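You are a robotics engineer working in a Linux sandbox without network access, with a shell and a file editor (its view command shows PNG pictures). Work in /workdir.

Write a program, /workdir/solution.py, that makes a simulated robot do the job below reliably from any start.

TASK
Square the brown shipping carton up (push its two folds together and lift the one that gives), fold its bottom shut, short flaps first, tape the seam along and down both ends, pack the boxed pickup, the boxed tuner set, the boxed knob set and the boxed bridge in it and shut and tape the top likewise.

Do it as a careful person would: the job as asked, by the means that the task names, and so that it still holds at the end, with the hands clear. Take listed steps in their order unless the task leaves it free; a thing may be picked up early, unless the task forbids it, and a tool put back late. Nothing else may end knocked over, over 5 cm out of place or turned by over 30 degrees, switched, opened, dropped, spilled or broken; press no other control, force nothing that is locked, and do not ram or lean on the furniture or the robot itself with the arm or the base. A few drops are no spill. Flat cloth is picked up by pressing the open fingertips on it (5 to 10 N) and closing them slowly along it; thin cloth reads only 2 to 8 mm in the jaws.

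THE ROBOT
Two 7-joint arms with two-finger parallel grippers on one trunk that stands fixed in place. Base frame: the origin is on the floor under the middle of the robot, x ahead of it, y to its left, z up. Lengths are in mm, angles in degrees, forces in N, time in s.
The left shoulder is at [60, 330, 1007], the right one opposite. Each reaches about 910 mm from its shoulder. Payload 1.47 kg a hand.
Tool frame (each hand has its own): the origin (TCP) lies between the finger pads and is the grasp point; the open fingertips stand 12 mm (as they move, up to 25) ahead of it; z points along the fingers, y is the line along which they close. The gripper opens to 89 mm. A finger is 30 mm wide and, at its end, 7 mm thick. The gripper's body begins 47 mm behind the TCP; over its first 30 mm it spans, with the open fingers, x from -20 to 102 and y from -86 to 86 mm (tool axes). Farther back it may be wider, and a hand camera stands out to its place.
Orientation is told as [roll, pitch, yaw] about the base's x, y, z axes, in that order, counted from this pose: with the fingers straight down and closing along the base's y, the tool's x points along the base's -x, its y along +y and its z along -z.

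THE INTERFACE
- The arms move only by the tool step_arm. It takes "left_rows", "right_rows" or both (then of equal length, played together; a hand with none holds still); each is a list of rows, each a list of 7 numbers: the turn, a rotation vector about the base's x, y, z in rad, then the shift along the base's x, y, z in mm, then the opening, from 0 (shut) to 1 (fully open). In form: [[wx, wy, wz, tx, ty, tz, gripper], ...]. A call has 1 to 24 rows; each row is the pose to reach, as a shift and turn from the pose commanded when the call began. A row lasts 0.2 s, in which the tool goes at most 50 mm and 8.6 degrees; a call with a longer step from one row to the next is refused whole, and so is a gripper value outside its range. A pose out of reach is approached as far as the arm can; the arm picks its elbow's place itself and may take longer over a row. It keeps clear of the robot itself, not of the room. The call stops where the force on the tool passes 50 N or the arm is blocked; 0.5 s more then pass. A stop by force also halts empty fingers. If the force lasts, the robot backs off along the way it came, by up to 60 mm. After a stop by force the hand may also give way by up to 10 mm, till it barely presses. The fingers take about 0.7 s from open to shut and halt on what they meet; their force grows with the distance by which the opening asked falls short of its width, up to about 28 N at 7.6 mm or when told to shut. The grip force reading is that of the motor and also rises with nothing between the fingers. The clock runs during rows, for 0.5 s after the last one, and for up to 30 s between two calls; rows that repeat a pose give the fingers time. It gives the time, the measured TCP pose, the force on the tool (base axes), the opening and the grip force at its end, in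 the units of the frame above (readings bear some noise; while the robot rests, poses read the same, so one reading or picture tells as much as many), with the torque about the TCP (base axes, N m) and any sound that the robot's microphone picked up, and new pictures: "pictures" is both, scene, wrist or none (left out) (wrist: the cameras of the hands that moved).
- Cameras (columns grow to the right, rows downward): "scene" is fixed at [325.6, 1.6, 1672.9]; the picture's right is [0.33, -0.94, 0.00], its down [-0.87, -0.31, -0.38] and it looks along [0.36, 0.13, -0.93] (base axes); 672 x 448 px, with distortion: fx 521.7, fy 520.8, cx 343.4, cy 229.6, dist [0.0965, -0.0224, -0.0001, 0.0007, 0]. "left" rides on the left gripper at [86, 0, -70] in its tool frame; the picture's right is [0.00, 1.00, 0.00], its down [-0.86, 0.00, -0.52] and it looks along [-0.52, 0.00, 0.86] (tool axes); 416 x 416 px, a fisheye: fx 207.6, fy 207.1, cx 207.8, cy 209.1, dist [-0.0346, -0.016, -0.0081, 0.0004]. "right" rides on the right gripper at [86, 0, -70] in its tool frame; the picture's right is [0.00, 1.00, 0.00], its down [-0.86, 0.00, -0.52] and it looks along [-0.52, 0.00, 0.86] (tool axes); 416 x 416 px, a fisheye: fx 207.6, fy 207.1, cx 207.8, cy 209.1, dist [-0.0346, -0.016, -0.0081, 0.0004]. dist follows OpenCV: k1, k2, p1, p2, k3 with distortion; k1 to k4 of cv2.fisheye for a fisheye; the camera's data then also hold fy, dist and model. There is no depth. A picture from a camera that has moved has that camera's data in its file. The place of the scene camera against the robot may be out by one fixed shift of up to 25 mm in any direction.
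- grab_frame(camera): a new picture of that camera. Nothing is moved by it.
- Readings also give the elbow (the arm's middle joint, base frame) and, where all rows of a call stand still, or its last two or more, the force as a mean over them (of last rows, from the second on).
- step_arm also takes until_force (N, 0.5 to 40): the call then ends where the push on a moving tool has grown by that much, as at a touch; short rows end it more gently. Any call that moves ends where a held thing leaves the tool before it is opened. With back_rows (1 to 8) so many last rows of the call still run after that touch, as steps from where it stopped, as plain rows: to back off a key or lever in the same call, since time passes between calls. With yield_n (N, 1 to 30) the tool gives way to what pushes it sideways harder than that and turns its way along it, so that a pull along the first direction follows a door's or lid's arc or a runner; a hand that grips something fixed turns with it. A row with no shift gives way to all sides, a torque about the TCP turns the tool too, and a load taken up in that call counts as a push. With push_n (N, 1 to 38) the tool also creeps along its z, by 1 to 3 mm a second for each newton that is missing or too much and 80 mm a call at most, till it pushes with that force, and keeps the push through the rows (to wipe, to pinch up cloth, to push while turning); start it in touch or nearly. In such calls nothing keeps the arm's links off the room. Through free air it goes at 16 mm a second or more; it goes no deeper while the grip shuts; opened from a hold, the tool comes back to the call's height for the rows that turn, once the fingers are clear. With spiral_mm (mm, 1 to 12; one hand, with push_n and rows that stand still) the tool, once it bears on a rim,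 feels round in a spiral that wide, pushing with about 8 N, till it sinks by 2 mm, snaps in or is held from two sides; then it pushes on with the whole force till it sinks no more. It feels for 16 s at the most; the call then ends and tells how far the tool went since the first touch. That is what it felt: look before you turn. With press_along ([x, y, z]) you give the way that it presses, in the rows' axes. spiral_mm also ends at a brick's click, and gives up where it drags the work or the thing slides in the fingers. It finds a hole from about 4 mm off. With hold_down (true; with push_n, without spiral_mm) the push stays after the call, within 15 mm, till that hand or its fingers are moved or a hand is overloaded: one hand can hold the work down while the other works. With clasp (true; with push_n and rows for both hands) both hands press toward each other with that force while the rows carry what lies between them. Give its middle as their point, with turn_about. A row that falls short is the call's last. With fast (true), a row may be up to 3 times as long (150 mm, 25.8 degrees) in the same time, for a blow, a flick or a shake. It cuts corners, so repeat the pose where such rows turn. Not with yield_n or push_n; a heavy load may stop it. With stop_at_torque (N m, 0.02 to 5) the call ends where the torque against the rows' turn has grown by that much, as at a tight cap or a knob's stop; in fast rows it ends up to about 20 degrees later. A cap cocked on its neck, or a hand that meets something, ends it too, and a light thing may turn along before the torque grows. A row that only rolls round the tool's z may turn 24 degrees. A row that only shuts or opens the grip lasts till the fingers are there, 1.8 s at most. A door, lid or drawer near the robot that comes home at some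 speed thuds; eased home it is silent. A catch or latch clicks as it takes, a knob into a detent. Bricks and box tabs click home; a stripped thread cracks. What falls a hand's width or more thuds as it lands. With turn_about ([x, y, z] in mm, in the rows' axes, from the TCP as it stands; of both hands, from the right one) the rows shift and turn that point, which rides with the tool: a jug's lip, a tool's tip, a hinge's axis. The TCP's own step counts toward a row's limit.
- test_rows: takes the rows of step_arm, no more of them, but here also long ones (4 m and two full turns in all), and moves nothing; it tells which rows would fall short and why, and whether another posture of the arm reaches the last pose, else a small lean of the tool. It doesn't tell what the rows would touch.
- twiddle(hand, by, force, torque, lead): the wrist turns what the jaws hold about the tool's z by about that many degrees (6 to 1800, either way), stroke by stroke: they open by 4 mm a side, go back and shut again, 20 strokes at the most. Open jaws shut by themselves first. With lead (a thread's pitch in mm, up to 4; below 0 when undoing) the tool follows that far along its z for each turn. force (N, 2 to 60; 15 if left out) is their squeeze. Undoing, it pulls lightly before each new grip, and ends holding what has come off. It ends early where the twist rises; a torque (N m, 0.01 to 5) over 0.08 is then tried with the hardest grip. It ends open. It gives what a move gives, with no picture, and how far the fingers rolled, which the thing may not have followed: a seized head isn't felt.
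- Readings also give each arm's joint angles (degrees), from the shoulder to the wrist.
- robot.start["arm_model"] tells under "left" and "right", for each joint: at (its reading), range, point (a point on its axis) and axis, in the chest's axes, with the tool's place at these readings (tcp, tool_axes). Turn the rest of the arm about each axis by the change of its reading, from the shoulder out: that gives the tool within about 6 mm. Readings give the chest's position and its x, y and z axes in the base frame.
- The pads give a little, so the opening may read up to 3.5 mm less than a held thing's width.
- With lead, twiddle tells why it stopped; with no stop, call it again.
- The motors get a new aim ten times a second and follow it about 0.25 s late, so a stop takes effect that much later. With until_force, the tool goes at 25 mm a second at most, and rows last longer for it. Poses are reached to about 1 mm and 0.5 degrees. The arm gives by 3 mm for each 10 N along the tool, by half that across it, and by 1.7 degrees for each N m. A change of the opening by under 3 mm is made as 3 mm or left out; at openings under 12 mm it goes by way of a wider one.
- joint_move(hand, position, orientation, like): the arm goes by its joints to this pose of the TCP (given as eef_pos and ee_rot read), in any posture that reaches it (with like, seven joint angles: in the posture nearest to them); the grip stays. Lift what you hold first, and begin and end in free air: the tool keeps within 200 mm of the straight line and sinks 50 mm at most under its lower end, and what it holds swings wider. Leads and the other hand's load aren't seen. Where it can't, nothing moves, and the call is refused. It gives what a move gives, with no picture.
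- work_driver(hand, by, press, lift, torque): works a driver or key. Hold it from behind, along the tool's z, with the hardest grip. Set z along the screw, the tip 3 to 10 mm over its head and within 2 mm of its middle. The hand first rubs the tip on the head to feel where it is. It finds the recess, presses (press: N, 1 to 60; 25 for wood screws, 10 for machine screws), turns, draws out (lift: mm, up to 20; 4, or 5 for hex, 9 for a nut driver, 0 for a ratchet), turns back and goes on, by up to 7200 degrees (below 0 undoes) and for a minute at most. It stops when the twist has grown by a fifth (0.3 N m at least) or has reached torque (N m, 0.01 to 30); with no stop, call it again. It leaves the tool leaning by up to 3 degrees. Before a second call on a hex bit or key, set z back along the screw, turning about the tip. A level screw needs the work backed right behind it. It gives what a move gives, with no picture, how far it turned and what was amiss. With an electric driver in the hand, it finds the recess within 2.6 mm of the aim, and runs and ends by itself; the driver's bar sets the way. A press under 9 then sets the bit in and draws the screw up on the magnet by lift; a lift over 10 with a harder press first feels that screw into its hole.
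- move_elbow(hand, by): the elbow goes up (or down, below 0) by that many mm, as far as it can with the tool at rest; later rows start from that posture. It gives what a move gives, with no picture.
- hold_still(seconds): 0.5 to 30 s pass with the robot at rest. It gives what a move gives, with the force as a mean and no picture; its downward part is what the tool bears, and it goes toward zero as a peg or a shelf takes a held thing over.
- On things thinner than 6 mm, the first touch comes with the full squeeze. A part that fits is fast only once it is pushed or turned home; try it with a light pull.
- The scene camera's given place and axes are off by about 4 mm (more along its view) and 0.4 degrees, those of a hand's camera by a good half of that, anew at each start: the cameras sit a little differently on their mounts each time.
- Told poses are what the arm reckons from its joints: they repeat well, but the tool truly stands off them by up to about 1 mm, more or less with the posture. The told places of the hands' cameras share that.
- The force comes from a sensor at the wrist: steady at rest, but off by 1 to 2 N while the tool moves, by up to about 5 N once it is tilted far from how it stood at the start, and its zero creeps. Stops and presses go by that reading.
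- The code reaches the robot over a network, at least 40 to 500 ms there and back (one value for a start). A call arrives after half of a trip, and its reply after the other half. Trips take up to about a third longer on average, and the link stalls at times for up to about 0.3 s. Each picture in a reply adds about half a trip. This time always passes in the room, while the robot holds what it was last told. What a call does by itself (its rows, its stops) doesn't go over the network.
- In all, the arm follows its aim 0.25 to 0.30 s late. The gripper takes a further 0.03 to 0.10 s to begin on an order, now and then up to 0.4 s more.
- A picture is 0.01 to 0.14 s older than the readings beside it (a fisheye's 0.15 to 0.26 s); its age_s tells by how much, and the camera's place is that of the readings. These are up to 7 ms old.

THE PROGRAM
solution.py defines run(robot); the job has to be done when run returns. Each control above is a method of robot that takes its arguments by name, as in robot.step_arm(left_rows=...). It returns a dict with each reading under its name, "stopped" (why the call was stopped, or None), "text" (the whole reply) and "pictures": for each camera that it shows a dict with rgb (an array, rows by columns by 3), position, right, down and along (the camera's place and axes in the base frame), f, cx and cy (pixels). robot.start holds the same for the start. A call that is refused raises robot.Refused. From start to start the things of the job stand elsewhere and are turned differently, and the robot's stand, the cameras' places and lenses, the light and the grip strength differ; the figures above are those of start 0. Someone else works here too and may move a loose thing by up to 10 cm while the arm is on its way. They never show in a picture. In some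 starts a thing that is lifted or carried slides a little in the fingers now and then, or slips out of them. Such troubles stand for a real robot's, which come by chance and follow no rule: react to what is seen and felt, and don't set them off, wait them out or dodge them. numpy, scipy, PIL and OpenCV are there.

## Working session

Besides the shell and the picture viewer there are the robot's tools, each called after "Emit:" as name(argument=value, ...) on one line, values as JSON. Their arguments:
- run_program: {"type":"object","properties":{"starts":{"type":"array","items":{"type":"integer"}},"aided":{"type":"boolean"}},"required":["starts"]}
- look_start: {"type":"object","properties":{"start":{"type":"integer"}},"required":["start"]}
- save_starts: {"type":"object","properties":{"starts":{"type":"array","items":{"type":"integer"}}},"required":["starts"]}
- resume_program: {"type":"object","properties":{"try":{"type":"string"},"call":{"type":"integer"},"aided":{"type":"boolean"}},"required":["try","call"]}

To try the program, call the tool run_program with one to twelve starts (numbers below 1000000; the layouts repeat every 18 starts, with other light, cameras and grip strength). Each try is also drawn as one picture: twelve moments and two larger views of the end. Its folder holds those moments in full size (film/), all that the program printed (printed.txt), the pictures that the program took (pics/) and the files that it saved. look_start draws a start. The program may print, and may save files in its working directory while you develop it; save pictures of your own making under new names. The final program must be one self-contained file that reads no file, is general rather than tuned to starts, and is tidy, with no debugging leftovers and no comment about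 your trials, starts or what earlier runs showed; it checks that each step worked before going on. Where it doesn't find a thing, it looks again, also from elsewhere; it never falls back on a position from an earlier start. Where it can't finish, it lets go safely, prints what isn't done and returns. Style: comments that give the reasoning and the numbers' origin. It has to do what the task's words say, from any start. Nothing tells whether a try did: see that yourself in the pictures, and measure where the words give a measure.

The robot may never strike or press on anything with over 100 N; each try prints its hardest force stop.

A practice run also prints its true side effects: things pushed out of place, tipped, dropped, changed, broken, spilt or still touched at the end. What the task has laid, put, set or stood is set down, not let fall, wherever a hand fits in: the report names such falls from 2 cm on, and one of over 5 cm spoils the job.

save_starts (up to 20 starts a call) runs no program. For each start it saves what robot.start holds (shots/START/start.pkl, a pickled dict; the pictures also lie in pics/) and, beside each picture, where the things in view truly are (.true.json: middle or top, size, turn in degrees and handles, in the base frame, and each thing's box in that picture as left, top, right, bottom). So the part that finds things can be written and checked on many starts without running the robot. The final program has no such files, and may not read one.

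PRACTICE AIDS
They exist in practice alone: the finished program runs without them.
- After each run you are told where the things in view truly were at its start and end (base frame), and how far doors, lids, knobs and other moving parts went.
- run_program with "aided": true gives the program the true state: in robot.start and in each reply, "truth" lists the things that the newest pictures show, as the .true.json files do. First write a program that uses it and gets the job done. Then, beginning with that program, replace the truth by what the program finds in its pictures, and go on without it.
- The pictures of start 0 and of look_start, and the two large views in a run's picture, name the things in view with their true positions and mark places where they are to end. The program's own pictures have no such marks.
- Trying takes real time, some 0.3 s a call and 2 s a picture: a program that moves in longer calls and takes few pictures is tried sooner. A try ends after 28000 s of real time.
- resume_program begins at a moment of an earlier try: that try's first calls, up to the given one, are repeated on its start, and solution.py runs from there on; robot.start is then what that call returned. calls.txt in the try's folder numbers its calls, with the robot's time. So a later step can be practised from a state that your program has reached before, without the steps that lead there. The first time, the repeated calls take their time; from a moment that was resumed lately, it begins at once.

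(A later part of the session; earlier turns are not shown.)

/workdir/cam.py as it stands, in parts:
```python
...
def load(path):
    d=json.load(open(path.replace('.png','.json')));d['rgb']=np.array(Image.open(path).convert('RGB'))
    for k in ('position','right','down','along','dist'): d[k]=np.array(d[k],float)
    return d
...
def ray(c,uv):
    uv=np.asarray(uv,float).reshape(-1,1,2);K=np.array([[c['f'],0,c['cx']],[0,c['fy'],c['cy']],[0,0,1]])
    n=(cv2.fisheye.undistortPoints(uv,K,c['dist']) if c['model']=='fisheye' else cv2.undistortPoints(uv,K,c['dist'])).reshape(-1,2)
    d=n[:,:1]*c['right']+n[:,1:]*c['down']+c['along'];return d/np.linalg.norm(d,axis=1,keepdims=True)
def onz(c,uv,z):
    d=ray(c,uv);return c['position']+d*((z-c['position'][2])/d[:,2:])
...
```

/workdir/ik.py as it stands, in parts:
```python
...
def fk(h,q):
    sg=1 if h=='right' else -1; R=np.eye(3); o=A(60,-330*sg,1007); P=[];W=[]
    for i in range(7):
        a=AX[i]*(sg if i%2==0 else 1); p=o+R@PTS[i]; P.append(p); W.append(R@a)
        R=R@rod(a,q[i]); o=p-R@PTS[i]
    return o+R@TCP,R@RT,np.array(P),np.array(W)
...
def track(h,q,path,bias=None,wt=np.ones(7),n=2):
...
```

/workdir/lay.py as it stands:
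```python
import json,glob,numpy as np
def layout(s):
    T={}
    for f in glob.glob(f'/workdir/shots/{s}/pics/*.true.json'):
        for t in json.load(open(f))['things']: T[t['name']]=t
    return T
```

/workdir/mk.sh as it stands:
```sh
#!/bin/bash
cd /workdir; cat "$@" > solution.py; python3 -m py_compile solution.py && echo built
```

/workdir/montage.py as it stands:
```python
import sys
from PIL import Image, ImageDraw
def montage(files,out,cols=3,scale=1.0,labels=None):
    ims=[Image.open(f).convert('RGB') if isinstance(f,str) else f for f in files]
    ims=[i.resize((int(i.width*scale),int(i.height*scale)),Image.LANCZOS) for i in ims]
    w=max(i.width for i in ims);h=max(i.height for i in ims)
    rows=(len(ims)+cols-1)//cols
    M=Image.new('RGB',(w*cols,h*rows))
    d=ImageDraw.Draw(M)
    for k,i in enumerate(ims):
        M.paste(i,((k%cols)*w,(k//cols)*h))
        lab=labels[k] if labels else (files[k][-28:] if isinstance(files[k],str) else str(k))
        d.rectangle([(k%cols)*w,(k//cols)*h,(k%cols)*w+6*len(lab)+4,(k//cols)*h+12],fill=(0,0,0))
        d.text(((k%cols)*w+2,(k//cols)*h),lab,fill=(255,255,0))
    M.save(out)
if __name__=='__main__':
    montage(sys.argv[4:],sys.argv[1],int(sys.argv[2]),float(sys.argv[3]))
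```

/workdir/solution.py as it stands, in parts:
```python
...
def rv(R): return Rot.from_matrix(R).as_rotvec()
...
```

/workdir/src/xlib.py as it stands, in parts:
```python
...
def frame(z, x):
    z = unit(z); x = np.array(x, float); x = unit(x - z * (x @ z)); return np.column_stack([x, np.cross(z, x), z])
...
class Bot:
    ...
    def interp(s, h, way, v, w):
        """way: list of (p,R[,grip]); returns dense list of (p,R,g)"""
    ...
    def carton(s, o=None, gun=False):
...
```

View /workdir/tmp/plan.png

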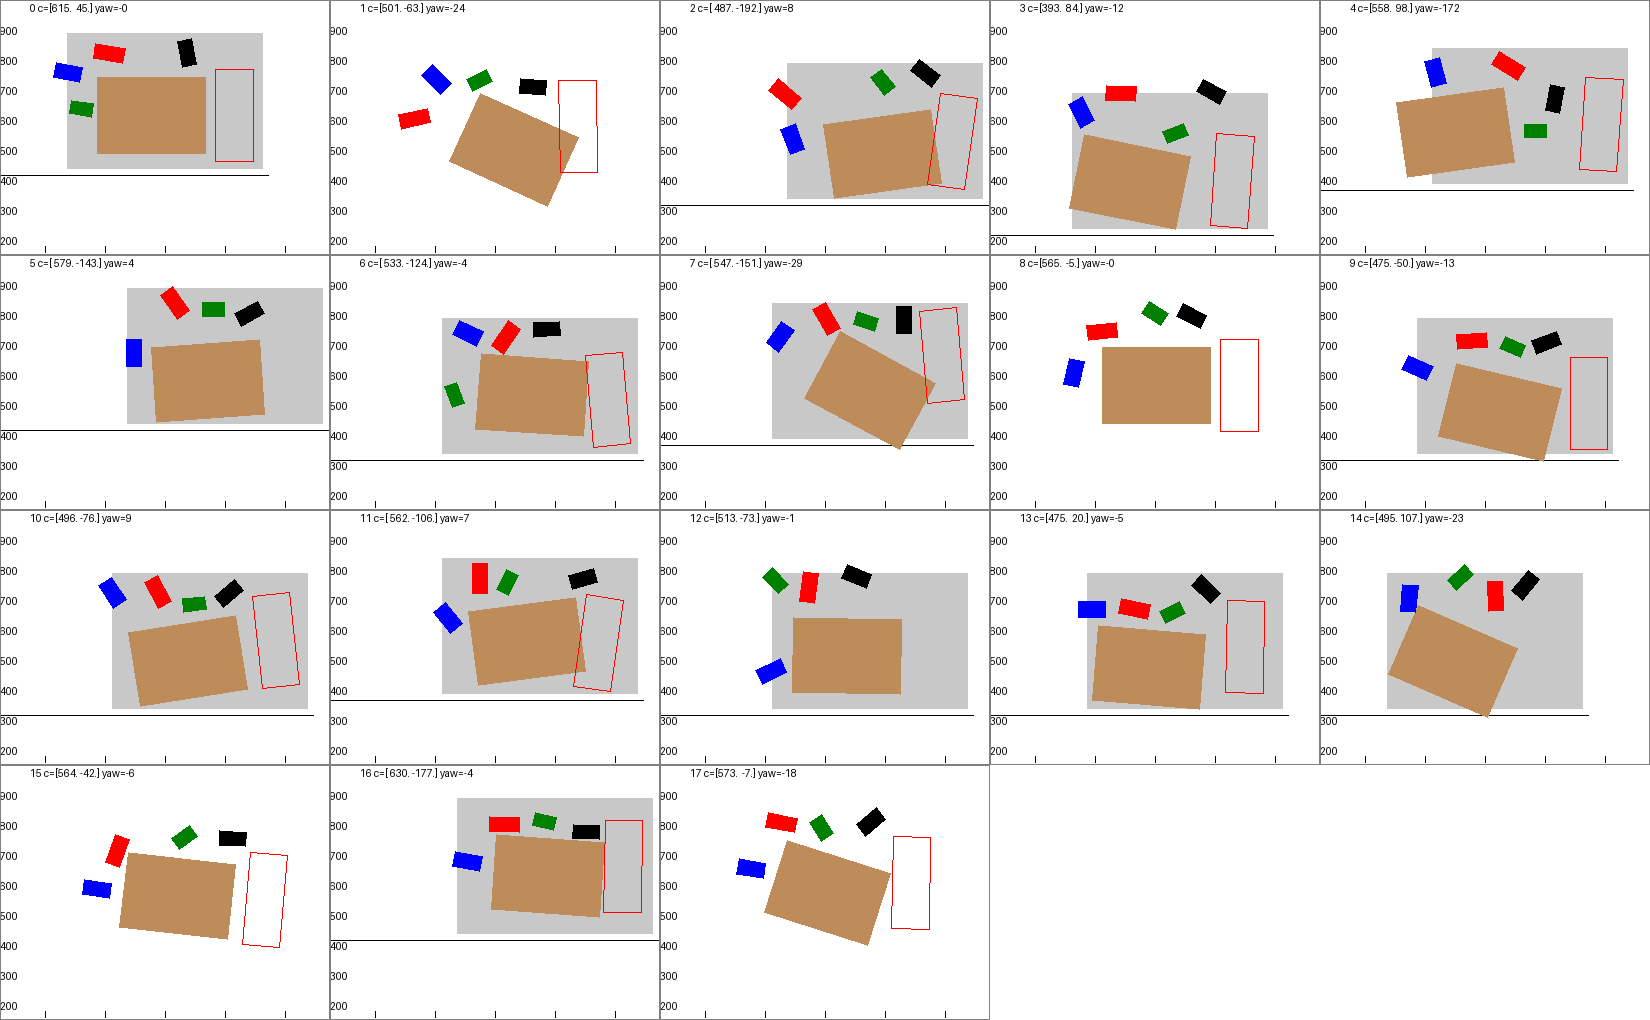

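```bash
cd /workdir; cat runs/032_start13/printed.txt | cut -c1-230; python3 - <<'E'
from lay import *
import math
for s in range(18):
    T=layout(s); o=[]
    for n in ('boxed pickup','boxed tuner set','boxed knob set','boxed bridge'):
        if n not in T: continue
        t=T[n]; x,y=t['centre'][:2]; sy=330 if y>0 else -330
        r=math.hypot(x-60,y-sy); az=math.degrees(math.atan2(y-sy,x-60))
        o.append('%s %4.0f a%3.0f'%(n[6:9],r,abs((t['yaw']-az+90)%180-90)))
    print(s,' | '.join(o))
E
grep -ho '"stopped": "[^"]*"' runs/*/log.jsonl | sed 's/[0-9]\+/N/g' | sort | uniq -c
```

```text
[2]  t=96.0    l 386.0 -3.2 939.0 | 0 -45 -49 | F -0.5 -1.6 10.6 | w 90.0  r 501.0 -317.3 770.5 | 0 0 179 | F -0.7 -0.2 0.1 | w 35.3
      backB=87.6 backT=0.1 frontB=89.2 frontT=2.7 leftB=89.7 rightB=89.6 rightT=0.2 rightW=87.9 root[451.0, 73.0, 866.0] yaw176.0 tilt90
[3]  t=97.3    r 500.9 -317.3 770.6 | 0 0 179 | F -1.4 -0.3 1.3 | w 22.0
[6]  t=105.3    r 639.7 -117.4 1059.9 | -74 -90 160 | F -1.3 0.2 -3.7 | w 22.0
C [ 44.  -17.2   0.7] H [-49.1  -0.4   1.4] -0.42544667555123267
[2. 0. 1.]
[7]  t=107.2    r 650.3 -19.1 1045.1 | 90 -78 -4 | F -1.1 0.1 -3.9 | w 22.0
[8]  t=109.1  heard: rip  r 628.6 -19.4 1047.2 | 90 -79 -5 | F 3.6 0.1 -3.7 | w 22.0
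      T [-0.07, -0.7, -0.2] LF [-0.5, -0.8, 10.5]
[10]  t=117.6  heard: rip, rip  r 429.9 -2.9 1111.0 | -90 -64 177 | F -0.2 0.3 2.8 | w 22.0
      T [0.08, -0.28, -0.11] LF [1.9, -1.2, 8.3]
      backB=90.3 frontB=90.3 frontT=2.7 leftB=90 leftW=87.9 rightB=90 rightT=0.2 root[450.0, 74.0, 866.0] yaw176.0 tilt90
   (left tool, row 2 )
[12]  t=122.1    l 502.5 57.1 954.9 | 0 -40 -94 | F 0.4 -0.1 0.9 | w 43.9
      backB=90.3 frontB=90.3 frontT=2.6 leftB=90 leftW=87.9 rightB=90 root[450.0, 74.0, 866.0] yaw176.0 tilt90
[13]  t=123.5    l 502.9 56.5 946.9 | 0 -40 -94 | F -2.2 -0.2 10.2 | w 44.3
      backB=90.3 frontB=90.3 frontT=2.4 leftB=90 leftW=87.9 rightB=90 root[450.0, 74.0, 866.0] yaw176.0 tilt90
[14]  t=129.4  heard: rip, rip, rip, rip  r 215.9 11.7 1074.4 | -90 -40 176 | F -1.3 0.3 -1.9 | w 22.0
      T [-0.04, 0.06, -0.15] LF [-2.2, -0.4, 10.0]
[15]  t=131.5    r 197.4 13.0 1060.8 | -90 -35 176 | F -2.2 0.5 -2.5 | w 22.0
      T [-0.03, 0.31, -0.1] LF [-2.1, -0.4, 10.1]
[16]  t=133.9    r 196.3 13.3 1011.5 | -90 -35 176 | F -1.2 0.1 -4.1 | w 22.0
      T [-0.01, 0.34, -0.14] LF [1.9, -0.5, 8.5]
      backB=90.3 frontB=90.3 frontT=2.2 leftB=90 leftW=87.9 rightB=90 root[455.0, 73.0, 866.0] yaw179.0 tilt90
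      q 51 7 -34 121 54 56 71 | 54 -48 -3 179 134 50 -24 |
[17]  t=135.5    r 223.0 11.3 1032.2 | -90 -45 176 | F -1.9 0.4 -4.5 | w 22.0
      T [0.05, 0.4, -0.18] LF [1.5, 0.0, 8.8]
[18]  t=136.9  heard: snap  r 250.5 9.6 1047.5 | -90 -55 177 | F -4.9 0.7 -3.4 | w 22.0
      T [0.14, 0.79, 0.06] LF [2.0, -0.4, 8.7]
[19]  t=138.3    r 281.0 8.0 1057.3 | -90 -66 177 | F -6.2 1.5 -3.4 | w 22.3
      T [0.19, 0.97, -0.03] LF [2.8, -0.8, 8.0]
[20]  t=140.6    r 239.1 10.3 1051.2 | -90 -60 177 | F -1.2 0.1 -3.7 | w 22.0
      T [-0.07, 0.27, -0.14] LF [2.3, -0.5, 8.3]
[21]  t=145.0    r 342.5 3.4 1246.1 | -90 -60 176 | F -1.0 0.3 -4.2 | w 22.0
      T [0.01, 0.26, -0.11] LF [1.8, -0.4, 8.5]
      backB=90.3 frontB=90.3 frontT=2.1 leftB=90 leftW=87.9 rightB=90 root[455.0, 73.0, 866.0] yaw179.0 tilt90
[22]  t=147.8    l 297.1 70.4 995.1 | 0 -39 -56 | F 0.2 -0.5 0.1 | w 43.9  r 523.1 -242.1 1055.7 | -89 -45 176 | F -1.2 0.2 -3.8 | w 22.0
      backB=90.3 frontB=90.3 frontT=1.8 leftB=90 leftW=87.9 rightB=90 rightT=0.2 root[453.0, 73.0, 866.0] yaw179.0 tilt90
0 pic  698 a 80 | tun  775 a 88 | kno  580 a 86 | bri  806 a  7
1 pic  689 a 56 | tun  548 a 70 | kno  727 a 40 | bri  681 a 68
2 pic  526 a 45 | tun  656 a 67 | kno  680 a 26 | bri  696 a 52
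3 pic  571 a 35 | tun  664 a 73 | kno  561 a 83 | bri  650 a 49
4 pic  717 a 29 | tun  764 a 39 | kno  529 a 72 | bri  618 a 21
5 pic  655 a 20 | tun  834 a 14 | kno  777 a 77 | bri  746 a 65
6 pic  720 a 84 | tun  727 a 58 | kno  512 a 42 | bri  710 a 80
7 pic  692 a 21 | tun  796 a  6 | kno  744 a 58 | bri  726 a  5
8 pic  550 a  6 | tun  702 a 71 | kno  815 a 33 | bri  766 a 47
9 pic  574 a 76 | tun  712 a 62 | kno  676 a 46 | bri  660 a 80
10 pic  682 a 47 | tun  733 a 53 | kno  668 a 77 | bri  671 a 60
11 pic  605 a 56 | tun  765 a 21 | kno  755 a 50 | bri  711 a 76
12 pic  428 a 43 | tun  736 a 15 | kno  723 a 56 | bri  752 a 51
13 pic  620 a 79 | tun  663 a 79 | kno  657 a 89 | bri  695 a 33
14 pic  650 a  2 | tun  716 a 21 | kno  757 a 28 | bri  716 a 56
15 pic  537 a 88 | tun  675 a  4 | kno  746 a 75 | bri  702 a 78
16 pic  662 a 79 | tun  799 a 67 | kno  770 a 65 | bri  717 a 86
17 pic  600 a 89 | tun  770 a 86 | kno  796 a 56 | bri  770 a 63
      1 "stopped": "stopped in row N (left hand): the force on the tool changed by as much as was asked; the commanded pose now lies on the row's line, as far along as the tool got"
      1 "stopped": "stopped in row N (left hand): the force on the tool passed its limit at N N (the readings are from after the stop); the commanded pose is now the measured one"
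      3 "stopped": "stopped in row N (left hand): the held thing left the tool; the commanded pose is now the measured one"
      5 "stopped": "stopped in row N (right hand): the force on the tool changed by as much as was asked; the commanded pose now lies on the row's line, as far along as the tool got"
      3 "stopped": "stopped in row N (right hand): the force on the tool passed its limit at N N (the readings are from after the stop); the commanded pose is now the measured one"
      3 "stopped": "stopped in row N (right hand): the held thing left the tool; the commanded pose is now the measured one"
```

```bash
cd /workdir; ls runs/032_start13/pics | tail -12; cat runs/032_start13/pics/*right.json | tail -1 | cut -c1-700; df -h /workdir | tail -1; du -sh runs; python3 - <<'E'
import json
for l in open('runs/032_start13/log.jsonl'):
    d=json.loads(l)
    if d['o']['stopped']: print(d['o']['text'][:1500]); print(d['o'].keys()); break
L=[json.loads(l) for l in open('runs/032_start13/log.jsonl')]
for d in L:
    if 'truth' in d['o'] and d['o']['truth']: T=d['o']['truth']
for t in T: print({k:v for k,v in t.items() if k!='box'})
E
```

```text
069_scene.json
069_scene.png
079_scene.json
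079_scene.png
081_scene.json
081_scene.png
088_left.json
088_left.png
088_right.json
088_right.png
088_scene.json
088_scene.png
{"position": [586.1, -318.5, 840.9], "right": [-0.0211, -0.9998, 0.0041], "down": [-0.8565, 0.0201, 0.5158], "along": [-0.5157, 0.0074, -0.8567], "f": 207.6, "cx": 207.8, "cy": 209.1, "fy": 207.1, "dist": [-0.0346, -0.016, -0.0081, 0.0004], "model": "fisheye", "age_s": 0.228}{"position": [634.9, -187.3, 974.1], "right": [-0.9975, 0.0714, -0.0052], "down": [-0.0412, -0.5138, 0.8569], "along": [0.0585, 0.8549, 0.5154], "f": 207.6, "cx": 207.8, "cy": 209.1, "fy": 207.1, "dist": [-0.0346, -0.016, -0.0081, 0.0004], "model": "fisheye", "age_s": 0.236}{"position": [578.6, -316.5, 995.5], "right": [-0.7017, 0.0424, -0.7112], "down": [-0.6427, -0.4686, 0.6062], "along": [-0.3076, 0.8824, 0.356], "f":
/dev/vda        252G  1.7G   80G   2% /
237M	runs
time: 119.2
left_eef_pos: [386.6, 28.1, 974.8]
left_ee_rot: [0.0, -44.8, -49.0]
left_ft_force: [0.3, -0.4, 0.1]
left_ft_torque: [0.07, 0.04, 0.02]
left_grip_width: 88.9
left_grip_force: 0.0
left_joint angles: [43.5, -23.5, 6.8, 157.4, 50.6, 1.8, 131.9]
left_elbow: [6.1, 373.1, 1296.9]
right_eef_pos: [429.3, -2.7, 1111.4]
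right_ee_rot: [-90.2, -63.6, 176.6]
right_ft_force: [-0.5, 0.4, -1.1]
right_ft_torque: [0.04, 0.01, -0.1]
right_grip_width: 22.0
right_grip_force: 28.3
right_joint angles: [4.4, -12.8, 10.7, 140.0, 103.3, 76.9, 25.1]
right_elbow: [44.0, -321.0, 1304.0]
left joints allow a turn about the tool's z of: [360.0, -60.0]
chest position: [0.1, 0.1, 1006.9]
chest axes: [[1.0, 0.0, 0.0], [0.0, 1.0, 0.0], [0.0, 0.0, 1.0]]
stopped in row 2 (left hand): the held thing left the tool; the commanded pose is now the measured one
dict_keys(['stopped', 'text', 'time', 'left_eef_pos', 'left_ee_rot', 'left_ft_force', 'left_ft_torque', 'left_grip_width', 'left_grip_force', 'left_joint angles', 'left_elbow', 'right_eef_pos', 'right_ee_rot', 'right_ft_force', 'right_ft_torque', 'right_grip_width', 'right_grip_force', 'right_joint angles', 'right_elbow', "left joints allow a turn about the tool's z of", 'chest position', 'chest axes', 'stopped in row 2 (left hand)', 'truth'])
{'name': 'brown shipping carton', 'centre': [453.0, 73.0, 866.0], 'size': [210.0, 101.0, 4.0], 'yaw': 179.0, 'tilt': 90, 'foot_top_z': [816.0, 917.0]}
{'name': 'boxed pickup', 'centre': [668.0, 209.0, 758.0], 'size': [90.0, 52.0, 36.0], 'yaw': -90.0, 'tilt': 0, 'foot_top_z': [740.0, 776.0]}
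{'name': 'brown shipping carton inside', 'top': [452.0, -3.0, 911.0], 'size': [198.0, 138.0], 'yaw': 179.0}
{'name': 'boxed tuner set', 'centre': [670.0, 69.0, 757.0], 'size': [100.0, 50.0, 34.0], 'yaw': -102.0, 'tilt': 0, 'foot_top_z': [740.0, 774.0]}
{'name': 'boxed knob set', 'centre': [658.0, -58.0, 755.0], 'size': [75.0, 45.0, 30.0], 'yaw': 115.0, 'tilt': 0, 'foot_top_z': [740.0, 770.0]}
{'name': 'boxed bridge', 'centre': [736.0, -169.0, 754.0], 'size': [88.0, 48.0, 28.0], 'yaw': 46.0, 'tilt': 0, 'foot_top_z': [740.0, 768.0]}
{'name': 'red tape gun', 'centre': [565.0, -246.0, 1037.0], 'size': [307.0, 125.0, 58.0], 'yaw': -8.0, 'tilt': 88, 'foot_top_z': [883.0, 1191.0], 'handles': [[488.0, -235.0, 1091.0]]}
{'name': 'brown shipping carton right bottom flap', 'centre': [381.0, -4.0, 913.0], 'handles': [[411.0, 19.0, 913.0]], 'moves': 'turns', 'axis': [0.05, 1.0, 0.0], 'pivot': [342.0, -2.0, 913.0], 'now': 90.0, 'shut_open': [90.0, 0.0]}
{'name': 'brown shipping carton right wall', 'centre': [342.0, -2.0, 866.0], 'moves': 'turns', 'axis': [0.0, 0.0, 1.0], 'pivot': [348.0, 73.0, 866.0], 'now': 87.9, 'shut_open': [90.0, 0.0]}
{'name': 'brown shipping carton front bottom flap', 'centre': [452.0, 35.0, 917.0], 'handles': [[486.0, 5.0, 917.0]], 'moves': 'turns', 'axis': [1.0, -0.01, 0.0], 'pivot': [453.0, 73.0, 917.0], 'now': 90.3, 'shut_open': [90.0, 0.0]}
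{'name': 'brown shipping carton back bottom flap', 'centre': [446.0, -42.0, 917.0], 'handles': [[412.0, -12.0, 917.0]], 'moves': 'turns', 'axis': [-1.0, 0.01, 0.0], 'pivot': [446.0, -80.0, 917.0], 'now': 90.3, 'shut_open': [90.0, 0.0]}
{'name': 'brown shipping carton right top flap', 'centre': [342.0, -2.0, 782.0], 'handles': [[343.0, -2.0, 752.0]], 'moves': 'turns', 'axis': [-0.05, -1.0, 0.0], 'pivot': [342.0, -2.0, 820.0], 'now': 0.2, 'shut_open': [90.0, 0.0]}
{'name': 'brown shipping carton left bottom flap', 'centre': [518.0, -3.0, 913.0], 'handles': [[487.0, -26.0, 913.0]], 'moves': 'turns', 'axis': [-0.05, -1.0, 0.0], 'pivot': [556.0, -5.0, 913.0], 'now': 90.0, 'shut_open': [90.0, 0.0]}
{'name': 'brown shipping carton back wall', 'centre': [446.0, -80.0, 866.0], 'moves': 'turns', 'axis': [0.0, 0.0, 1.0], 'pivot': [341.0, -77.0, 866.0], 'now': 92.1, 'shut_open': [90.0, 0.0]}
{'name': 'brown shipping carton front top flap', 'centre': [453.0, 72.0, 778.0], 'handles': [[453.0, 71.0, 748.0]], 'moves': 'turns', 'axis': [-1.0, 0.01, 0.0], 'pivot': [453.0, 73.0, 816.0], 'now': 1.8, 'shut_open': [90.0, 0.0]}
{'name': 'brown shipping carton left wall', 'centre': [556.0, -5.0, 866.0], 'moves': 'turns', 'axis': [0.0, 0.0, 1.0], 'pivot': [551.0, -80.0, 866.0], 'now': 87.9, 'shut_open': [90.0, 0.0]}
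```

```bash
cd /workdir
cat > src/p0_head.py <<'E'
"""Set up a shipping carton, tape its bottom, pack four boxes and tape its top.

Lengths are in mm, angles in degrees and forces in N, all in the base frame.
A carton's own axes are e (along the seam, away from the robot) and u (across
it, to the left). Sizes of the carton, the gun, the boxes and the hand were
measured on the things themselves; where they stand is always taken from
pictures.
"""
import itertools
import math
import re
from collections import namedtuple

import cv2
import numpy as np
from scipy import ndimage, optimize
from scipy.spatial.transform import Rotation

X, Y, Z = np.eye(3)
HANDS = {'left': 1, 'right': -1}        # the side of the robot that each is on
TABLE = 740.0

# The carton. Flaps hinge on the middle of the 3.5 mm board.
BOARD = 3.5
HALF_LONG, HALF_WIDE, HALF_HIGH = 108.75, 78.25, 50.5   # outside of the walls
LONG_HINGE, LONG_RISE, LONG_FLAP = 76.5, 51.0, 75.0
SHORT_HINGE, SHORT_RISE, SHORT_FLAP = 107.0, 47.0, 77.0
LID = LONG_RISE + BOARD / 2             # middle of the walls to a shut end
ON_FLAPS = TABLE + LONG_RISE + LONG_FLAP    # height of that middle, bottom up
UPRIGHT = TABLE + LID                       # and standing on the taped bottom
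FLOOR = TABLE + 7.5                         # two layers of flaps
FLAT_DEEP, FLAT_WIDE = 126.0, 180.0         # half sizes when it lies flat

# The boxes in the order of packing: size, and the end of the carton they go to.
# Two stacks of equal height (64 mm) leave the most room under the short flaps.
BOXES = {'pickup': ((90, 52, 36), -1), 'tuner set': ((100, 50, 34), 1),
         'knob set': ((75, 45, 30), 1), 'bridge': ((88, 48, 28), -1)}

# The gun, in the axes of the hand that holds it (x to its tip, y to the
# roller's side, z across it), from the grip just behind the roll.
GUN_HALF = 29.0
ROLLER, ROLLER_RADIUS = np.array([183.5, 33.5, 0.0]), 12.0
ROLL, ROLL_RADIUS = np.array([78.0, -26.0, 0.0]), 55.0
HANDLE_END, HANDLE_HALF = -112.0, 12.0


class Trouble(Exception):
    """A step didn't work; the message says what was seen or felt."""


# ------------------------------------------------------------------ geometry

def sin(degrees):
    return math.sin(math.radians(degrees))


def cos(degrees):
    return math.cos(math.radians(degrees))


def wrap(degrees, period=360):
    return (degrees + period / 2) % period - period / 2


def bearing(v):
    return math.degrees(math.atan2(v[1], v[0]))


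def norm(v):
    return float(np.linalg.norm(v))


def unit(v):
    return np.asarray(v, float) / norm(v)


def turn(axis, degrees):
    return Rotation.from_rotvec(unit(axis) * math.radians(degrees)).as_matrix()


def rotation_vector(R):
    return Rotation.from_matrix(R).as_rotvec()


def axes(z, x):
    """The orientation with this z axis and its x as near to `x` as can be."""
    z = unit(z)
    x = unit(x - z * (x @ z))
    return np.column_stack([x, np.cross(z, x), z])


class Place:
    """Where a thing stands on the table: its middle and its turn about z."""

    def __init__(self, x, y, z, yaw):
        self.c, self.yaw = np.array([x, y, z], float), float(yaw)
        self.e = np.array([cos(yaw), sin(yaw), 0.0])
        self.u = np.cross(Z, self.e)
        self.R = np.column_stack([self.e, self.u, Z])

    def __repr__(self):
        return '(%.0f, %.0f) turned %.0f' % (*self.c[:2], self.yaw)

    def at(self, e=0.0, u=0.0, z=0.0):
        return self.c + self.R @ (e, u, z)

    def raised(self, z):
        return Place(*self.c[:2], z, self.yaw)

    def towards(self, other, share):
        return Place(*(self.c + share * (other.c - self.c)), self.yaw + share * (other.yaw - self.yaw))

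    def off(self, other):
        """About how far its corners lie from those at the other place."""
        return norm((self.c - other.c)[:2]) + abs(wrap(self.yaw - other.yaw, 180))

    def gap(self, points, *half):
        """Least distance of the points from a block here (below 0: inside)."""
        over = np.abs((points - self.c) @ self.R)[:, :len(half)] - half
        outside = np.linalg.norm(np.maximum(over, 0), axis=1)
        return float((outside + np.minimum(over.max(axis=1), 0)).min())


# ------------------------------------------------------------------ the hand

Pose = namedtuple('Pose', 'p R grip', defaults=[None])     # grip None: as it is
JAWS = 89.0
PAD = 15.0      # half the width of a finger


def tip_length(grip):
    """The fingertips swing forward as the jaws close."""
    return float(np.interp(grip, [0, 0.35, 0.7, 1], [25, 24.5, 21.5, 12]))


def leaning(camera_side, lean=0.0, up=Z):
    """Fingers against `up`, the wrist leaning over to the camera's side."""
    side = unit(camera_side)
    return axes(-cos(lean) * up - sin(lean) * side, side)


def tips(point, R, grip, edge=0.0):
    """The fingers' ends at `point`; `edge` picks a place across their width."""
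    return Pose(point - R @ (edge, 0, tip_length(grip)), R, grip)


def touching(point, normal, R, grip):
    """The foremost edge of the fingers on the plane through `point`."""
    ahead = PAD * abs(normal @ R[:, 0]) + (JAWS / 2 * grip + 7) * abs(normal @ R[:, 1])
    return tips(point + ahead * normal, R, grip)


def shifted(pose, by, grip=None):
    return Pose(pose.p + by, pose.R, pose.grip if grip is None else grip)


def hand_outline(pose):
    """Points on the outside of the hand and the wrist."""
    w = pose.grip * JAWS
    rings = [(15, w / 2 + 7, tip_length(pose.grip)), (15, w / 2 + 13, -15), (8, 52 + 0.42 * w, -50),
             (30, 54, -50), (34, 54, -105), (37, 54, -160), (42, 42, -205), (48, 48, -250)]
    points = [(i * x, j * y, z) for x, y, z in rings for i in (-1, 0, 1) for j in (-1, 0, 1)]
    camera = itertools.product((75, 110), (-13, 13), (-63, -97))
    plug = itertools.product((-58,), (-15, 15), (-80, -118))
    return pose.p + np.array([*points, *camera, *plug]) @ pose.R.T


def from_shoulder(hand, point):
    return point - (60, 330 * HANDS[hand], 1007)


def stretch(hand, pose):
    """Distance from the shoulder to the wrist; the straight arm makes 649.

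    The wrist lies 247 behind the TCP and 76 to the side, which the arm turns
    to the shoulder (both from the arm's model).
    """
    z = pose.R[:, 2]
    v = from_shoulder(hand, pose.p - 247 * z)
    return math.hypot(v @ z, norm(np.cross(v, z)) - 76)


def twist(hand, pose):
    """The camera's side seen from the shoulder: the last joint's angle (limit 175)."""
    return wrap(bearing(pose.R[:, 0]) - bearing(from_shoulder(hand, pose.p)))


class Arms:
    """Turns lists of poses into rows, and keeps track of what was commanded."""

    def __init__(self, robot):
        self.robot, self.now = robot, robot.start
        self.heard = ''
        self.holding = dict.fromkeys(HANDS)
        self.sent = {h: Pose(*self.pose(h)[:2], min(1.0, self.width(h) / JAWS)) for h in HANDS}
        self.aim = dict(self.sent)      # differs from `sent` only after a stop

    def pose(self, hand):
        turned = Rotation.from_euler('xyz', self.now[hand + '_ee_rot'], degrees=True).as_matrix()
        return Pose(np.array(self.now[hand + '_eef_pos'], float), turned @ np.diag([-1.0, 1.0, -1.0]))

    def force(self, hand):
        return np.array(self.now[hand + '_ft_force'], float)

    def width(self, hand):
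        return self.now[hand + '_grip_width']

    def _rows(self, ways, mm, degrees):
        """Even steps along the ways; both hands reach each of their poses together."""
        last = {h: self.sent[h] for h in ways}
        rows = []
        for i in range(max(map(len, ways.values()))):
            goal = {h: way[min(i, len(way) - 1)] for h, way in ways.items()}
            goal = {h: Pose(g.p, g.R, last[h].grip if g.grip is None else g.grip) for h, g in goal.items()}
            spin = {h: rotation_vector(goal[h].R @ last[h].R.T) for h in ways}
            count = max(1, *(math.ceil(max(norm(goal[h].p - last[h].p) / mm,
                                           math.degrees(norm(spin[h])) / degrees)) for h in ways))
            for share in np.arange(1, count + 1) / count:
                rows.append({h: Pose(last[h].p + share * (goal[h].p - last[h].p),
                                     Rotation.from_rotvec(share * spin[h]).as_matrix() @ last[h].R,
                                     goal[h].grip) for h in ways})
            last = goal
        return rows

    def _send(self, rows, until):
        args = {h + '_rows': [[*map(float, rotation_vector(row[h].R @ self.sent[h].R.T)),
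                               *map(float, row[h].p - self.sent[h].p), float(row[h].grip)]
                              for row in rows] for h in rows[0]}
        if until:
            args['until_force'] = until
        before = {h: self.pose(h) for h in HANDS}
        self.now = self.robot.step_arm(**args)
        self.heard += ' '.join(re.findall(r'heard:.*', self.now['text']))
        stopped = self.now['stopped']
        row = re.search(r'row (\d+)', stopped or '')
        done = min(int(row.group(1)), len(rows)) if row else len(rows)
        for h, pose in rows[done - 1].items():
            self.sent[h] = self.aim[h] = pose
        if stopped:
            # A stop sets the command of both hands to where they then were.
            for h in HANDS:
                there = self.pose(h) if h in rows[0] else before[h]
                self.sent[h] = Pose(there.p, there.R, self.sent[h].grip)
                if h in rows[0]:
                    self.aim[h] = self.sent[h]
        return stopped, done

    def move(self, mm=40, degrees=8, until=None, **ways):
        """Move the named hands through their poses, `mm` and `degrees` a row.

        With `until`, a push of that many N ends the move; tells if it did.
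        """
        ways = {h: [way] if isinstance(way, Pose) else way for h, way in ways.items()}
        self.heard = ''
        rows = self._rows(ways, mm, degrees)
        while rows:
            stopped, done = self._send(rows[:24], until)
            if stopped:
                self._restore([h for h in HANDS if h not in ways])
                if until and 'as was asked' in stopped:
                    return True
                if 'left the tool' not in stopped:
                    raise Trouble(stopped)
                # That stop also comes when an empty hand just ends a push.
                for h in ways:
                    if self.holding[h] and h + ' hand' in stopped:
                        raise Trouble('the %s left the %s hand' % (self.holding[h], h))
                rows = self._rows({h: [row[h] for row in rows[done - 1:]] for h in ways}, max(mm, 10), degrees)
            else:
                self._check_reached(ways)
                rows = rows[done:]
        return False

    def _restore(self, hands):
        """Give a hand that was bearing on something its push back after a stop."""
        for h in hands:
            if norm(self.aim[h].p - self.sent[h].p) > 1.5:
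                self._send(self._rows({h: [self.aim[h]]}, 10, 4), None)

    def _check_reached(self, hands):
        for h in hands:
            pose = self.pose(h)
            # The arm gives by 0.6 mm for each N at the most.
            if norm(pose.p - self.sent[h].p) > 5 + 0.9 * norm(self.force(h)):
                self.sent[h] = self.aim[h] = Pose(pose.p, pose.R, self.sent[h].grip)
                raise Trouble('the %s hand fell short of its pose' % h)

    def both(self, way, **options):
        """Move both hands alike; `way` gives the poses for side 1 (left) or -1."""
        return self.move(**{h: way(side) for h, side in HANDS.items()}, **options)

    def grip(self, hand, grip):
        self.move(**{hand: shifted(self.aim[hand], 0, grip)})

    def swing(self, hand, goal):
        """The way to `goal`, turning the wrist round the side that its joint allows."""
        start = self.aim[hand]
        if abs(twist(hand, goal) - twist(hand, start)) < 120:
            return [goal]
        middle = (start.p + goal.p) / 2
        heading = (twist(hand, start) + twist(hand, goal)) / 2 + bearing(from_shoulder(hand, middle))
        return [Pose(middle, leaning(turn(Z, heading) @ X), goal.grip), goal]

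    def elbow_up(self, hand):
        """Undo the drift of the posture, which rows alone let grow, at the pose held."""
        pose = self.aim[hand]
        angles = self.now[hand + '_joint angles']
        side = HANDS[hand]
        like = [-side * bearing(from_shoulder(hand, pose.p - 247 * pose.R[:, 2])), angles[1], 0, angles[3], 0, 65,
                side * twist(hand, pose)]
        if abs(angles[0] - like[0]) + abs(angles[2]) > 50:
            self.joint_move(hand, pose, like)

    def joint_move(self, hand, pose, like):
        angles = Rotation.from_matrix(pose.R @ np.diag([-1.0, 1.0, -1.0])).as_euler('xyz', degrees=True)
        self.now = self.robot.joint_move(hand=hand, position=pose.p.tolist(), orientation=angles.tolist(),
                                         like=[float(a) for a in like])
        self.sent[hand] = self.aim[hand] = Pose(*self.pose(hand)[:2], self.sent[hand].grip)
E
python3 - <<'E'
import json
for l in open('/workdir/runs/032_start13/log.jsonl'):
    d=json.loads(l)
    if 'heard' in d['o']['text']: print([x for x in d['o']['text'].split('\n') if 'heard' in x], d['o'].get('heard'))
E
ls /workdir/shots/3/pics; python3 montage.py tmp/m.png 2 1 shots/3/pics/000_scene.png shots/5/pics/000_scene.png shots/13/pics/000_scene.png shots/16/pics/000_scene.png
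```

```text
['heard: rip'] rip
['heard: rip, rip'] rip, rip
['heard: rip, rip'] rip, rip
['heard: rip, rip, rip, rip'] rip, rip, rip, rip
['heard: snap'] snap
000_left.json
000_left.png
000_left.true.json
000_right.json
000_right.png
000_right.true.json
000_scene.json
000_scene.png
000_scene.true.json
```

View /workdir/tmp/m.png

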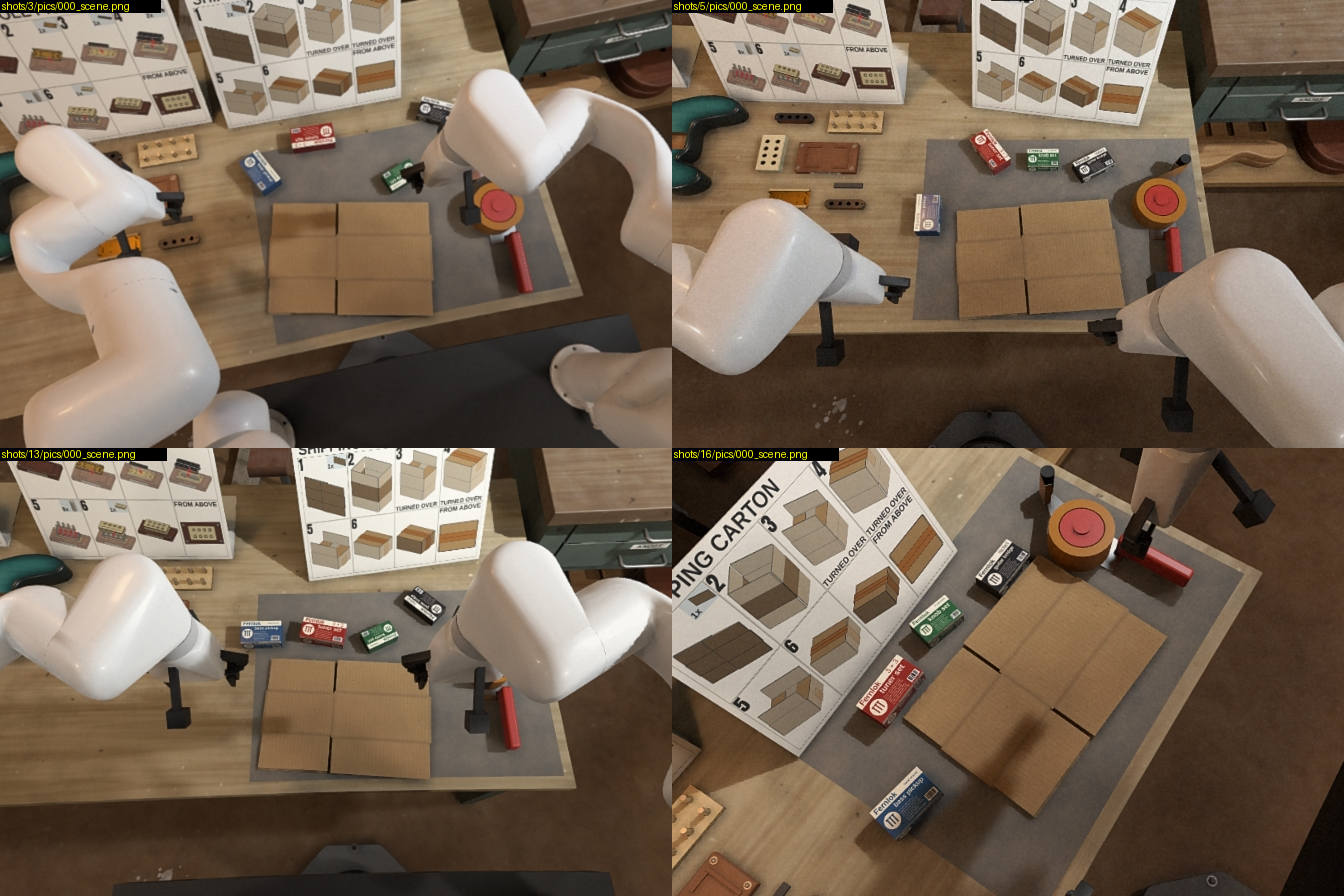

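```bash
cd /workdir; python3 - <<'E'
from cam import *
from lay import *
np.set_printoptions(precision=0,suppress=True)
for s,pts,top in ((3,[(228,128),(401,97)],None),(5,[(973-672,107),(1140-672,126)],None),(13,[(309,580-448),(486,562-448)],None),(16,[(798-672,756-448),(957-672,551-448)],None),(0,[(327,121),(561,186)],[(614,20)])):
    c=load(f'shots/{s}/pics/000_scene.png'); P=onz(c,pts,740); print(s,P[:,:2].tolist().__repr__()[:120],layout(s).get('wound copper coil',{}).get('centre'),c['position'],c['f'])
    if top:
        d=ray(c,top)[0]; t=(P[1,1]-c['position'][1])/d[1]; print('top',c['position']+t*d)
E
```

```text
3 [[765.7783060312114, 311.8271258102277], [764.3546462290383, -116.9467193146146]] [505.0, 450.0, 746.0] [ 204.  141. 1776.] 463.9
5 [[985.5500753876138, 30.967166504320986], [929.299071344403, -393.75663595443325]] [705.0, 300.0, 746.0] [ 314.  -82. 1683.] 427.0
13 [[829.8647466718978, 101.26322180983999], [867.7095633634901, -339.71878989424]] [605.0, 400.0, 746.0] [ 200.   32. 1713.] 455.3
16 [[870.9592297331529, 119.99228903091196], [878.468469646192, -304.8187590903415]] [705.0, 300.0, 746.0] [ 482.  115. 1646.] 604.6
0 [[908.2050561132826, 243.00954928198854], [915.806304920547, -244.46256323548502]] [705.0, 500.0, 746.0] [ 326.    2. 1673.] 521.7
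top [1260. -244.  830.]
```

```bash
cd /workdir; cat > src/p2_plan.py <<'E'


# ------------------------------------------------------------------ planning

def block_outline(place, long, wide):
    """Points round a block's footprint."""
    steps = np.linspace(-0.5, 0.5, 7)
    return np.array([place.at(a * long, b * wide) for a in steps for b in steps if 0.5 in (abs(a), abs(b))])


def gun_outline(gun):
    """Points round the gun as it lies: handle, roll and head (u is the roll's side)."""
    handle = [(e, u) for e in np.linspace(HANDLE_END, 20, 8) for u in (-HANDLE_HALF, HANDLE_HALF)]
    roll = [(ROLL[0] + ROLL_RADIUS * cos(a), -ROLL[1] + ROLL_RADIUS * sin(a)) for a in range(0, 360, 20)]
    head = [(140, 15), (175, 0), (195, -33), (183, -46), (140, -25)]
    return np.array([gun.at(e, u) for e, u in handle + roll + head])


class Bench:
    """What stands on the table, as last seen."""

    def __init__(self, mat, back, gun, boxes):
        self.front, self.left = mat     # the mat's near and left edge: the room to work in
        self.back = back                # x of the foot of the leaflet behind it
        self.gun, self.boxes = gun, boxes

    def box_outlines(self, but=None):
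        return [block_outline(place, *BOXES[name][0][:2]) for name, place in self.boxes.items() if name != but]

    def squaring_place(self, flat):
        """The nearest place where the fingers have room at both folds."""
        gun, boxes = gun_outline(self.gun), self.box_outlines()

        def room(place, outline):
            # A finger stands 8 mm off its fold and is 30 wide; the pair spans 90.
            return min(place.gap(outline, FLAT_DEEP, FLAT_WIDE), place.gap(outline, 45, FLAT_WIDE + 40))

        def cost(place):
            halfway = flat.towards(place, 0.5)
            corners = block_outline(place, 2 * HALF_HIGH, 2 * FLAT_WIDE + 80)
            total = 0.02 * place.off(flat) + (place.off(flat) > 1)
            total += 3 * max(0, 8 - room(place, gun)) + max(0, 3 - halfway.gap(gun, FLAT_DEEP, FLAT_WIDE))
            total += sum(0.5 * max(0, 6 - room(place, box)) for box in boxes)
            total += max(0, self.front + 20 - corners[:, 0].min())      # flaps may overhang, walls not
            total += 0.3 * max(0, corners[:, 1].max() - self.left - 100)
            return total + 0.05 * max(0, place.c[0] - 580) + 0.5 * max(0, abs(place.yaw + 5) - 15)

        return min((Place(flat.c[0] + dx, flat.c[1] + dy, TABLE, flat.yaw + turned)
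                    for dx in range(-90, 31, 10) for dy in range(-70, 91, 10)
                    for turned in (0, -10, -5, 5, 10, 20)), key=cost)

    def standing_place(self):
        """Where the gun reaches both ends of the carton and the boxes can be picked."""
        gun, boxes = gun_outline(self.gun), self.box_outlines()

        def cost(place):
            near = gun_pose(place.at(-HALF_LONG - 12, 0, -60), place.e, NEAR_PITCH)
            far = gun_pose(place.at(HALF_LONG + 25, 0, LID + 12), place.e, FAR_PITCH)
            folded = norm(from_shoulder('right', near.p - 247 * near.R[:, 2]))
            total = 0.3 * max(0, 225 - folded) + 0.3 * max(0, stretch('right', far) - 610)
            total += max(0, 95 - place.gap(gun, HALF_LONG, HALF_WIDE))
            for box in boxes:
                gap = place.gap(box, HALF_LONG, HALF_WIDE)
                total += max(0, 30 - gap) + 0.1 * max(0, 75 - gap)
            total += max(0, self.front + HALF_LONG - place.c[0]) + max(0, place.c[0] + 255 - self.back)
            total += max(0, place.c[1] + 60 - self.left)
            return total + 0.01 * abs(place.c[1] - 30) + 0.01 * abs(place.c[0] - 500) + 0.2 * abs(place.yaw + 5)

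        return min((Place(x, y, ON_FLAPS, yaw) for x in range(400, 601, 10) for y in range(-160, 161, 10)
                    for yaw in (-12, -5, 0)), key=cost)

    def hand_room(self, pose, carton, but):
        """How far the hand stays from all but the box that it goes for."""
        points = hand_outline(pose)
        gaps = [carton.raised(TABLE).gap(points, HALF_LONG + 3, HALF_WIDE + 3, LID + LONG_RISE + LONG_FLAP),
                Place(*self.gun.at(42, 18), self.gun.yaw).gap(points, 154, 63, GUN_HALF),
                (self.back + 0.2 * (points[:, 2] - TABLE) - points[:, 0]).min()]
        for name, place in self.boxes.items():
            if name != but:
                gaps.append(place.gap(points, *np.array(BOXES[name][0]) / 2))
        return min(gaps)

    def pick(self, name, box, carton):
        """(room, hand, pose) of the best grasp across the box, or None.

        The hand may lean by 12 degrees at most: more, and the higher finger
        misses the box's side, or the box hangs askew in the carton.
        """
        long, wide, high = BOXES[name][0]
        best = None
        for hand, side, lean in itertools.product(HANDS, (1, -1), (0, 6, 12)):
            home = -unit(from_shoulder(hand, box.c) * (1, 1, 0))
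            R = turn(np.cross(Z, home), lean) @ leaning(side * box.e)
            pose = tips(box.at(side * OFF_MIDDLE, 0, high / 2 - GRIP_DEPTH), R, wide / JAWS)
            pose = Pose(pose.p, R, (wide + 20) / JAWS)
            if stretch(hand, pose) < 634 and abs(twist(hand, pose)) < 165:
                room = self.hand_room(pose, carton, name)
                merit = min(room, 20) - 0.3 * lean - 0.005 * stretch(hand, pose)
                if best is None or merit > best[0]:
                    best = merit, room, hand, pose
        return best and best[1:]

    def pull(self, name, carton):
        """(hand, first pose, last pose) to slide a box to where it can be grasped, or None."""
        box = self.boxes[name]
        long, wide, high = BOXES[name][0]
        others = np.vstack([gun_outline(self.gun), block_outline(carton, 2 * HALF_LONG, 2 * HALF_WIDE),
                            *self.box_outlines(but=name)])
        goals = []
        for far, way in itertools.product(range(30, 211, 30), range(0, 360, 20)):
            goal = Place(*(box.c + far * (turn(Z, way) @ X)), box.yaw)
            tight = min(box.towards(goal, share).gap(others, long / 2, wide / 2) for share in (0.25, 0.5, 0.75, 1))
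            inside = self.front + 50 < goal.c[0] and goal.c[1] < max(box.c[1], self.left + 40)
            grasp = inside and self.pick(name, goal, carton)
            if grasp and grasp[0] > 6:
                goals.append((0.1 * far - min(grasp[0], 20) + 2 * max(0, 6 - tight), goal))
        for _, goal in sorted(goals, key=lambda g: g[0])[:12]:
            ways = []
            for hand, lean, heading in itertools.product(HANDS, (0, 15, 25, 35, 45), range(-135, 136, 45)):
                home = -unit(from_shoulder(hand, box.c) * (1, 1, 0))
                R = turn(np.cross(Z, home), lean) @ leaning(turn(Z, heading) @ -home)
                poses = [touching(place.at(z=high / 2), Z, R, 0.0) for place in (box, goal)]
                if max(stretch(hand, pose) for pose in poses) < 632:
                    room = min(self.hand_room(pose, carton, name) for pose in poses)
                    ways.append((min(room, 25) - 0.2 * lean - 0.02 * abs(heading), room, hand, poses))
            if ways:
                _, room, hand, poses = max(ways, key=lambda w: w[0])
                if room > 5:
                    return (hand, *poses)
        return None
E
cat > src/p3_steps.py <<'E'


# ------------------------------------------------------------------ the carton

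def press(arms, hand, normal, force, free, stiffness, limit=12.0):
    """Go on against a surface until it pushes back with about `force`.

    `free` is the force read in free air. Tells how far the hand had to go.
    """
    gone = 0.0
    for _ in range(6):
        missing = force - (arms.force(hand) - free) @ normal
        if abs(missing) < 0.25 * force:
            return gone
        step = float(np.clip(missing / stiffness, -4, 4))
        gone += step
        if abs(gone) > limit:
            break
        arms.move(**{hand: shifted(arms.aim[hand], -step * normal)})
    raise Trouble('the %s hand does not feel the surface where it was seen' % hand)


def rise(arms, height, hands=HANDS):
    arms.move(**{h: shifted(arms.aim[h], max(0.0, height - arms.aim[h].p[2]) * Z) for h in hands})


def slide_flat(arms, flat, goal):
    """Press on the flat carton's walls and take it along: pads grip twice as well as the table."""
    def on_top(place, side, height):
        return tips(place.at(0, 110 * side, height), leaning(side * place.u), 0.7)

    arms.both(lambda s: [on_top(flat, s, 120), on_top(flat, s, 25)])
    free = {h: arms.force(h) for h in HANDS}
    arms.both(lambda s: on_top(flat, s, 2 * BOARD), mm=6)
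    for h in HANDS:
        press(arms, h, Z, 7, free[h], 3)
    height = {side: arms.aim[h].p[2] - tip_length(0.7) - TABLE for h, side in HANDS.items()}
    arms.both(lambda s: [on_top(flat.towards(goal, k / 4), s, height[s]) for k in range(1, 5)], mm=10, degrees=2)
    arms.both(lambda s: on_top(goal, s, 60), mm=15)


def clasp(place, pitch, half, lean=35):
    """Fingertips on both long walls, `half` from the middle, the hands pitched about u."""
    def pose(side):
        out = side * place.u
        R = leaning(out, lean, up=cos(pitch) * Z + sin(pitch) * place.e)
        return tips(place.c + half * out, R, 0.7, edge=-PAD)
    return pose


SQUEEZE = HALF_WIDE - 5     # the arms' give makes 5 mm about 10 N, ten times the carton's weight
TURN_HEIGHT = TABLE + 175   # the flaps' corners swing 165 round the middle of the walls


def quarter_turn(arms, start, goal, first, last):
    """Clasp the carton at `start`, lift it, pitch it and set it down at `goal`."""
    def through(steps, **speed):
        arms.both(lambda s: [clasp(*step)(s) for step in steps], **speed)

    through([(start, first, SQUEEZE)], mm=4)
    carried = [(start.towards(goal, k / 15).raised(TURN_HEIGHT + 30 * sin(12 * k)), first + (last - first) * k / 15,
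                SQUEEZE) for k in range(16)]
    through(carried + [(goal.raised(goal.c[2] + 12), last, SQUEEZE)], mm=20)
    down = goal.raised(goal.c[2] - 3)
    through([(down, last, SQUEEZE)], mm=4)
    through([(down, last, HALF_WIDE + 6), (down, last, HALF_WIDE + 25)], mm=7)


def square_up(arms, flat, mirror, goal):
    """Open the flat carton to a tube and stand it at `goal`, bottom up.

    `mirror` is 1 where the short panel on top lies to the left, else -1.
    The carton is a four-bar linkage. Pushed together, both folds rise round the
    crease beneath. Its creases keep only about 0.6 of a bend, so they are bent
    on to 135 degrees before the tube is rolled on to a short wall.
    """
    u = mirror * flat.u

    def folds(opened, tilt, squeeze, sink, long_lean, short_lean, shift):
        crease = flat.c + (shift - 30) * u + 3 * Z
        give = 3 * min(1, opened / 60) - squeeze
        long = crease + 210 * (cos(tilt) * u + sin(tilt) * Z) + give * u
        short = crease + 150 * (sin(opened - tilt) * Z - cos(opened - tilt) * u) - give * u
        long[2] = max(long[2] - sink / 3, TABLE + 2)
        short[2] = max(short[2] - sink, TABLE + 2 + 2 * PAD * sin(short_lean))
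        return {mirror: tips(long, leaning(u, long_lean), 0.7, -PAD),
                -mirror: tips(short, leaning(-u, short_lean), 0.7, -PAD)}

    def through(stages, **speed):
        arms.both(lambda s: [folds(*stage)[s] for stage in stages], **speed)

    apart = folds(0, 0, -8, 0, 0, 0, 0)
    arms.both(lambda s: [shifted(apart[s], 120 * Z), shifted(apart[s], 25 * Z)])
    if arms.both(lambda s: apart[s], mm=5, until=6):
        raise Trouble('a finger came down on something beside the folds')
    # Lying flat the linkage is at a dead point: it takes 18 mm (28 N) to start it.
    through([(0, 0, 18, 0, 0, 0, 0)], mm=5)
    through([(4, 1.7, 18, 0, 0, 0, 0), (8, 3.3, 18, 0, 0, 0, 0), (12, 5, 17, 1, 0, 0, 0), (16, 6.7, 15, 2, 0, 0, 0),
             (20, 8.3, 12, 3, 0, 0, 0), (25, 10.5, 9, 4, 0, 0, 0), (30, 12.5, 7, 5, 0, 0, 0), (36, 15, 4, 6, 0, 0, 0),
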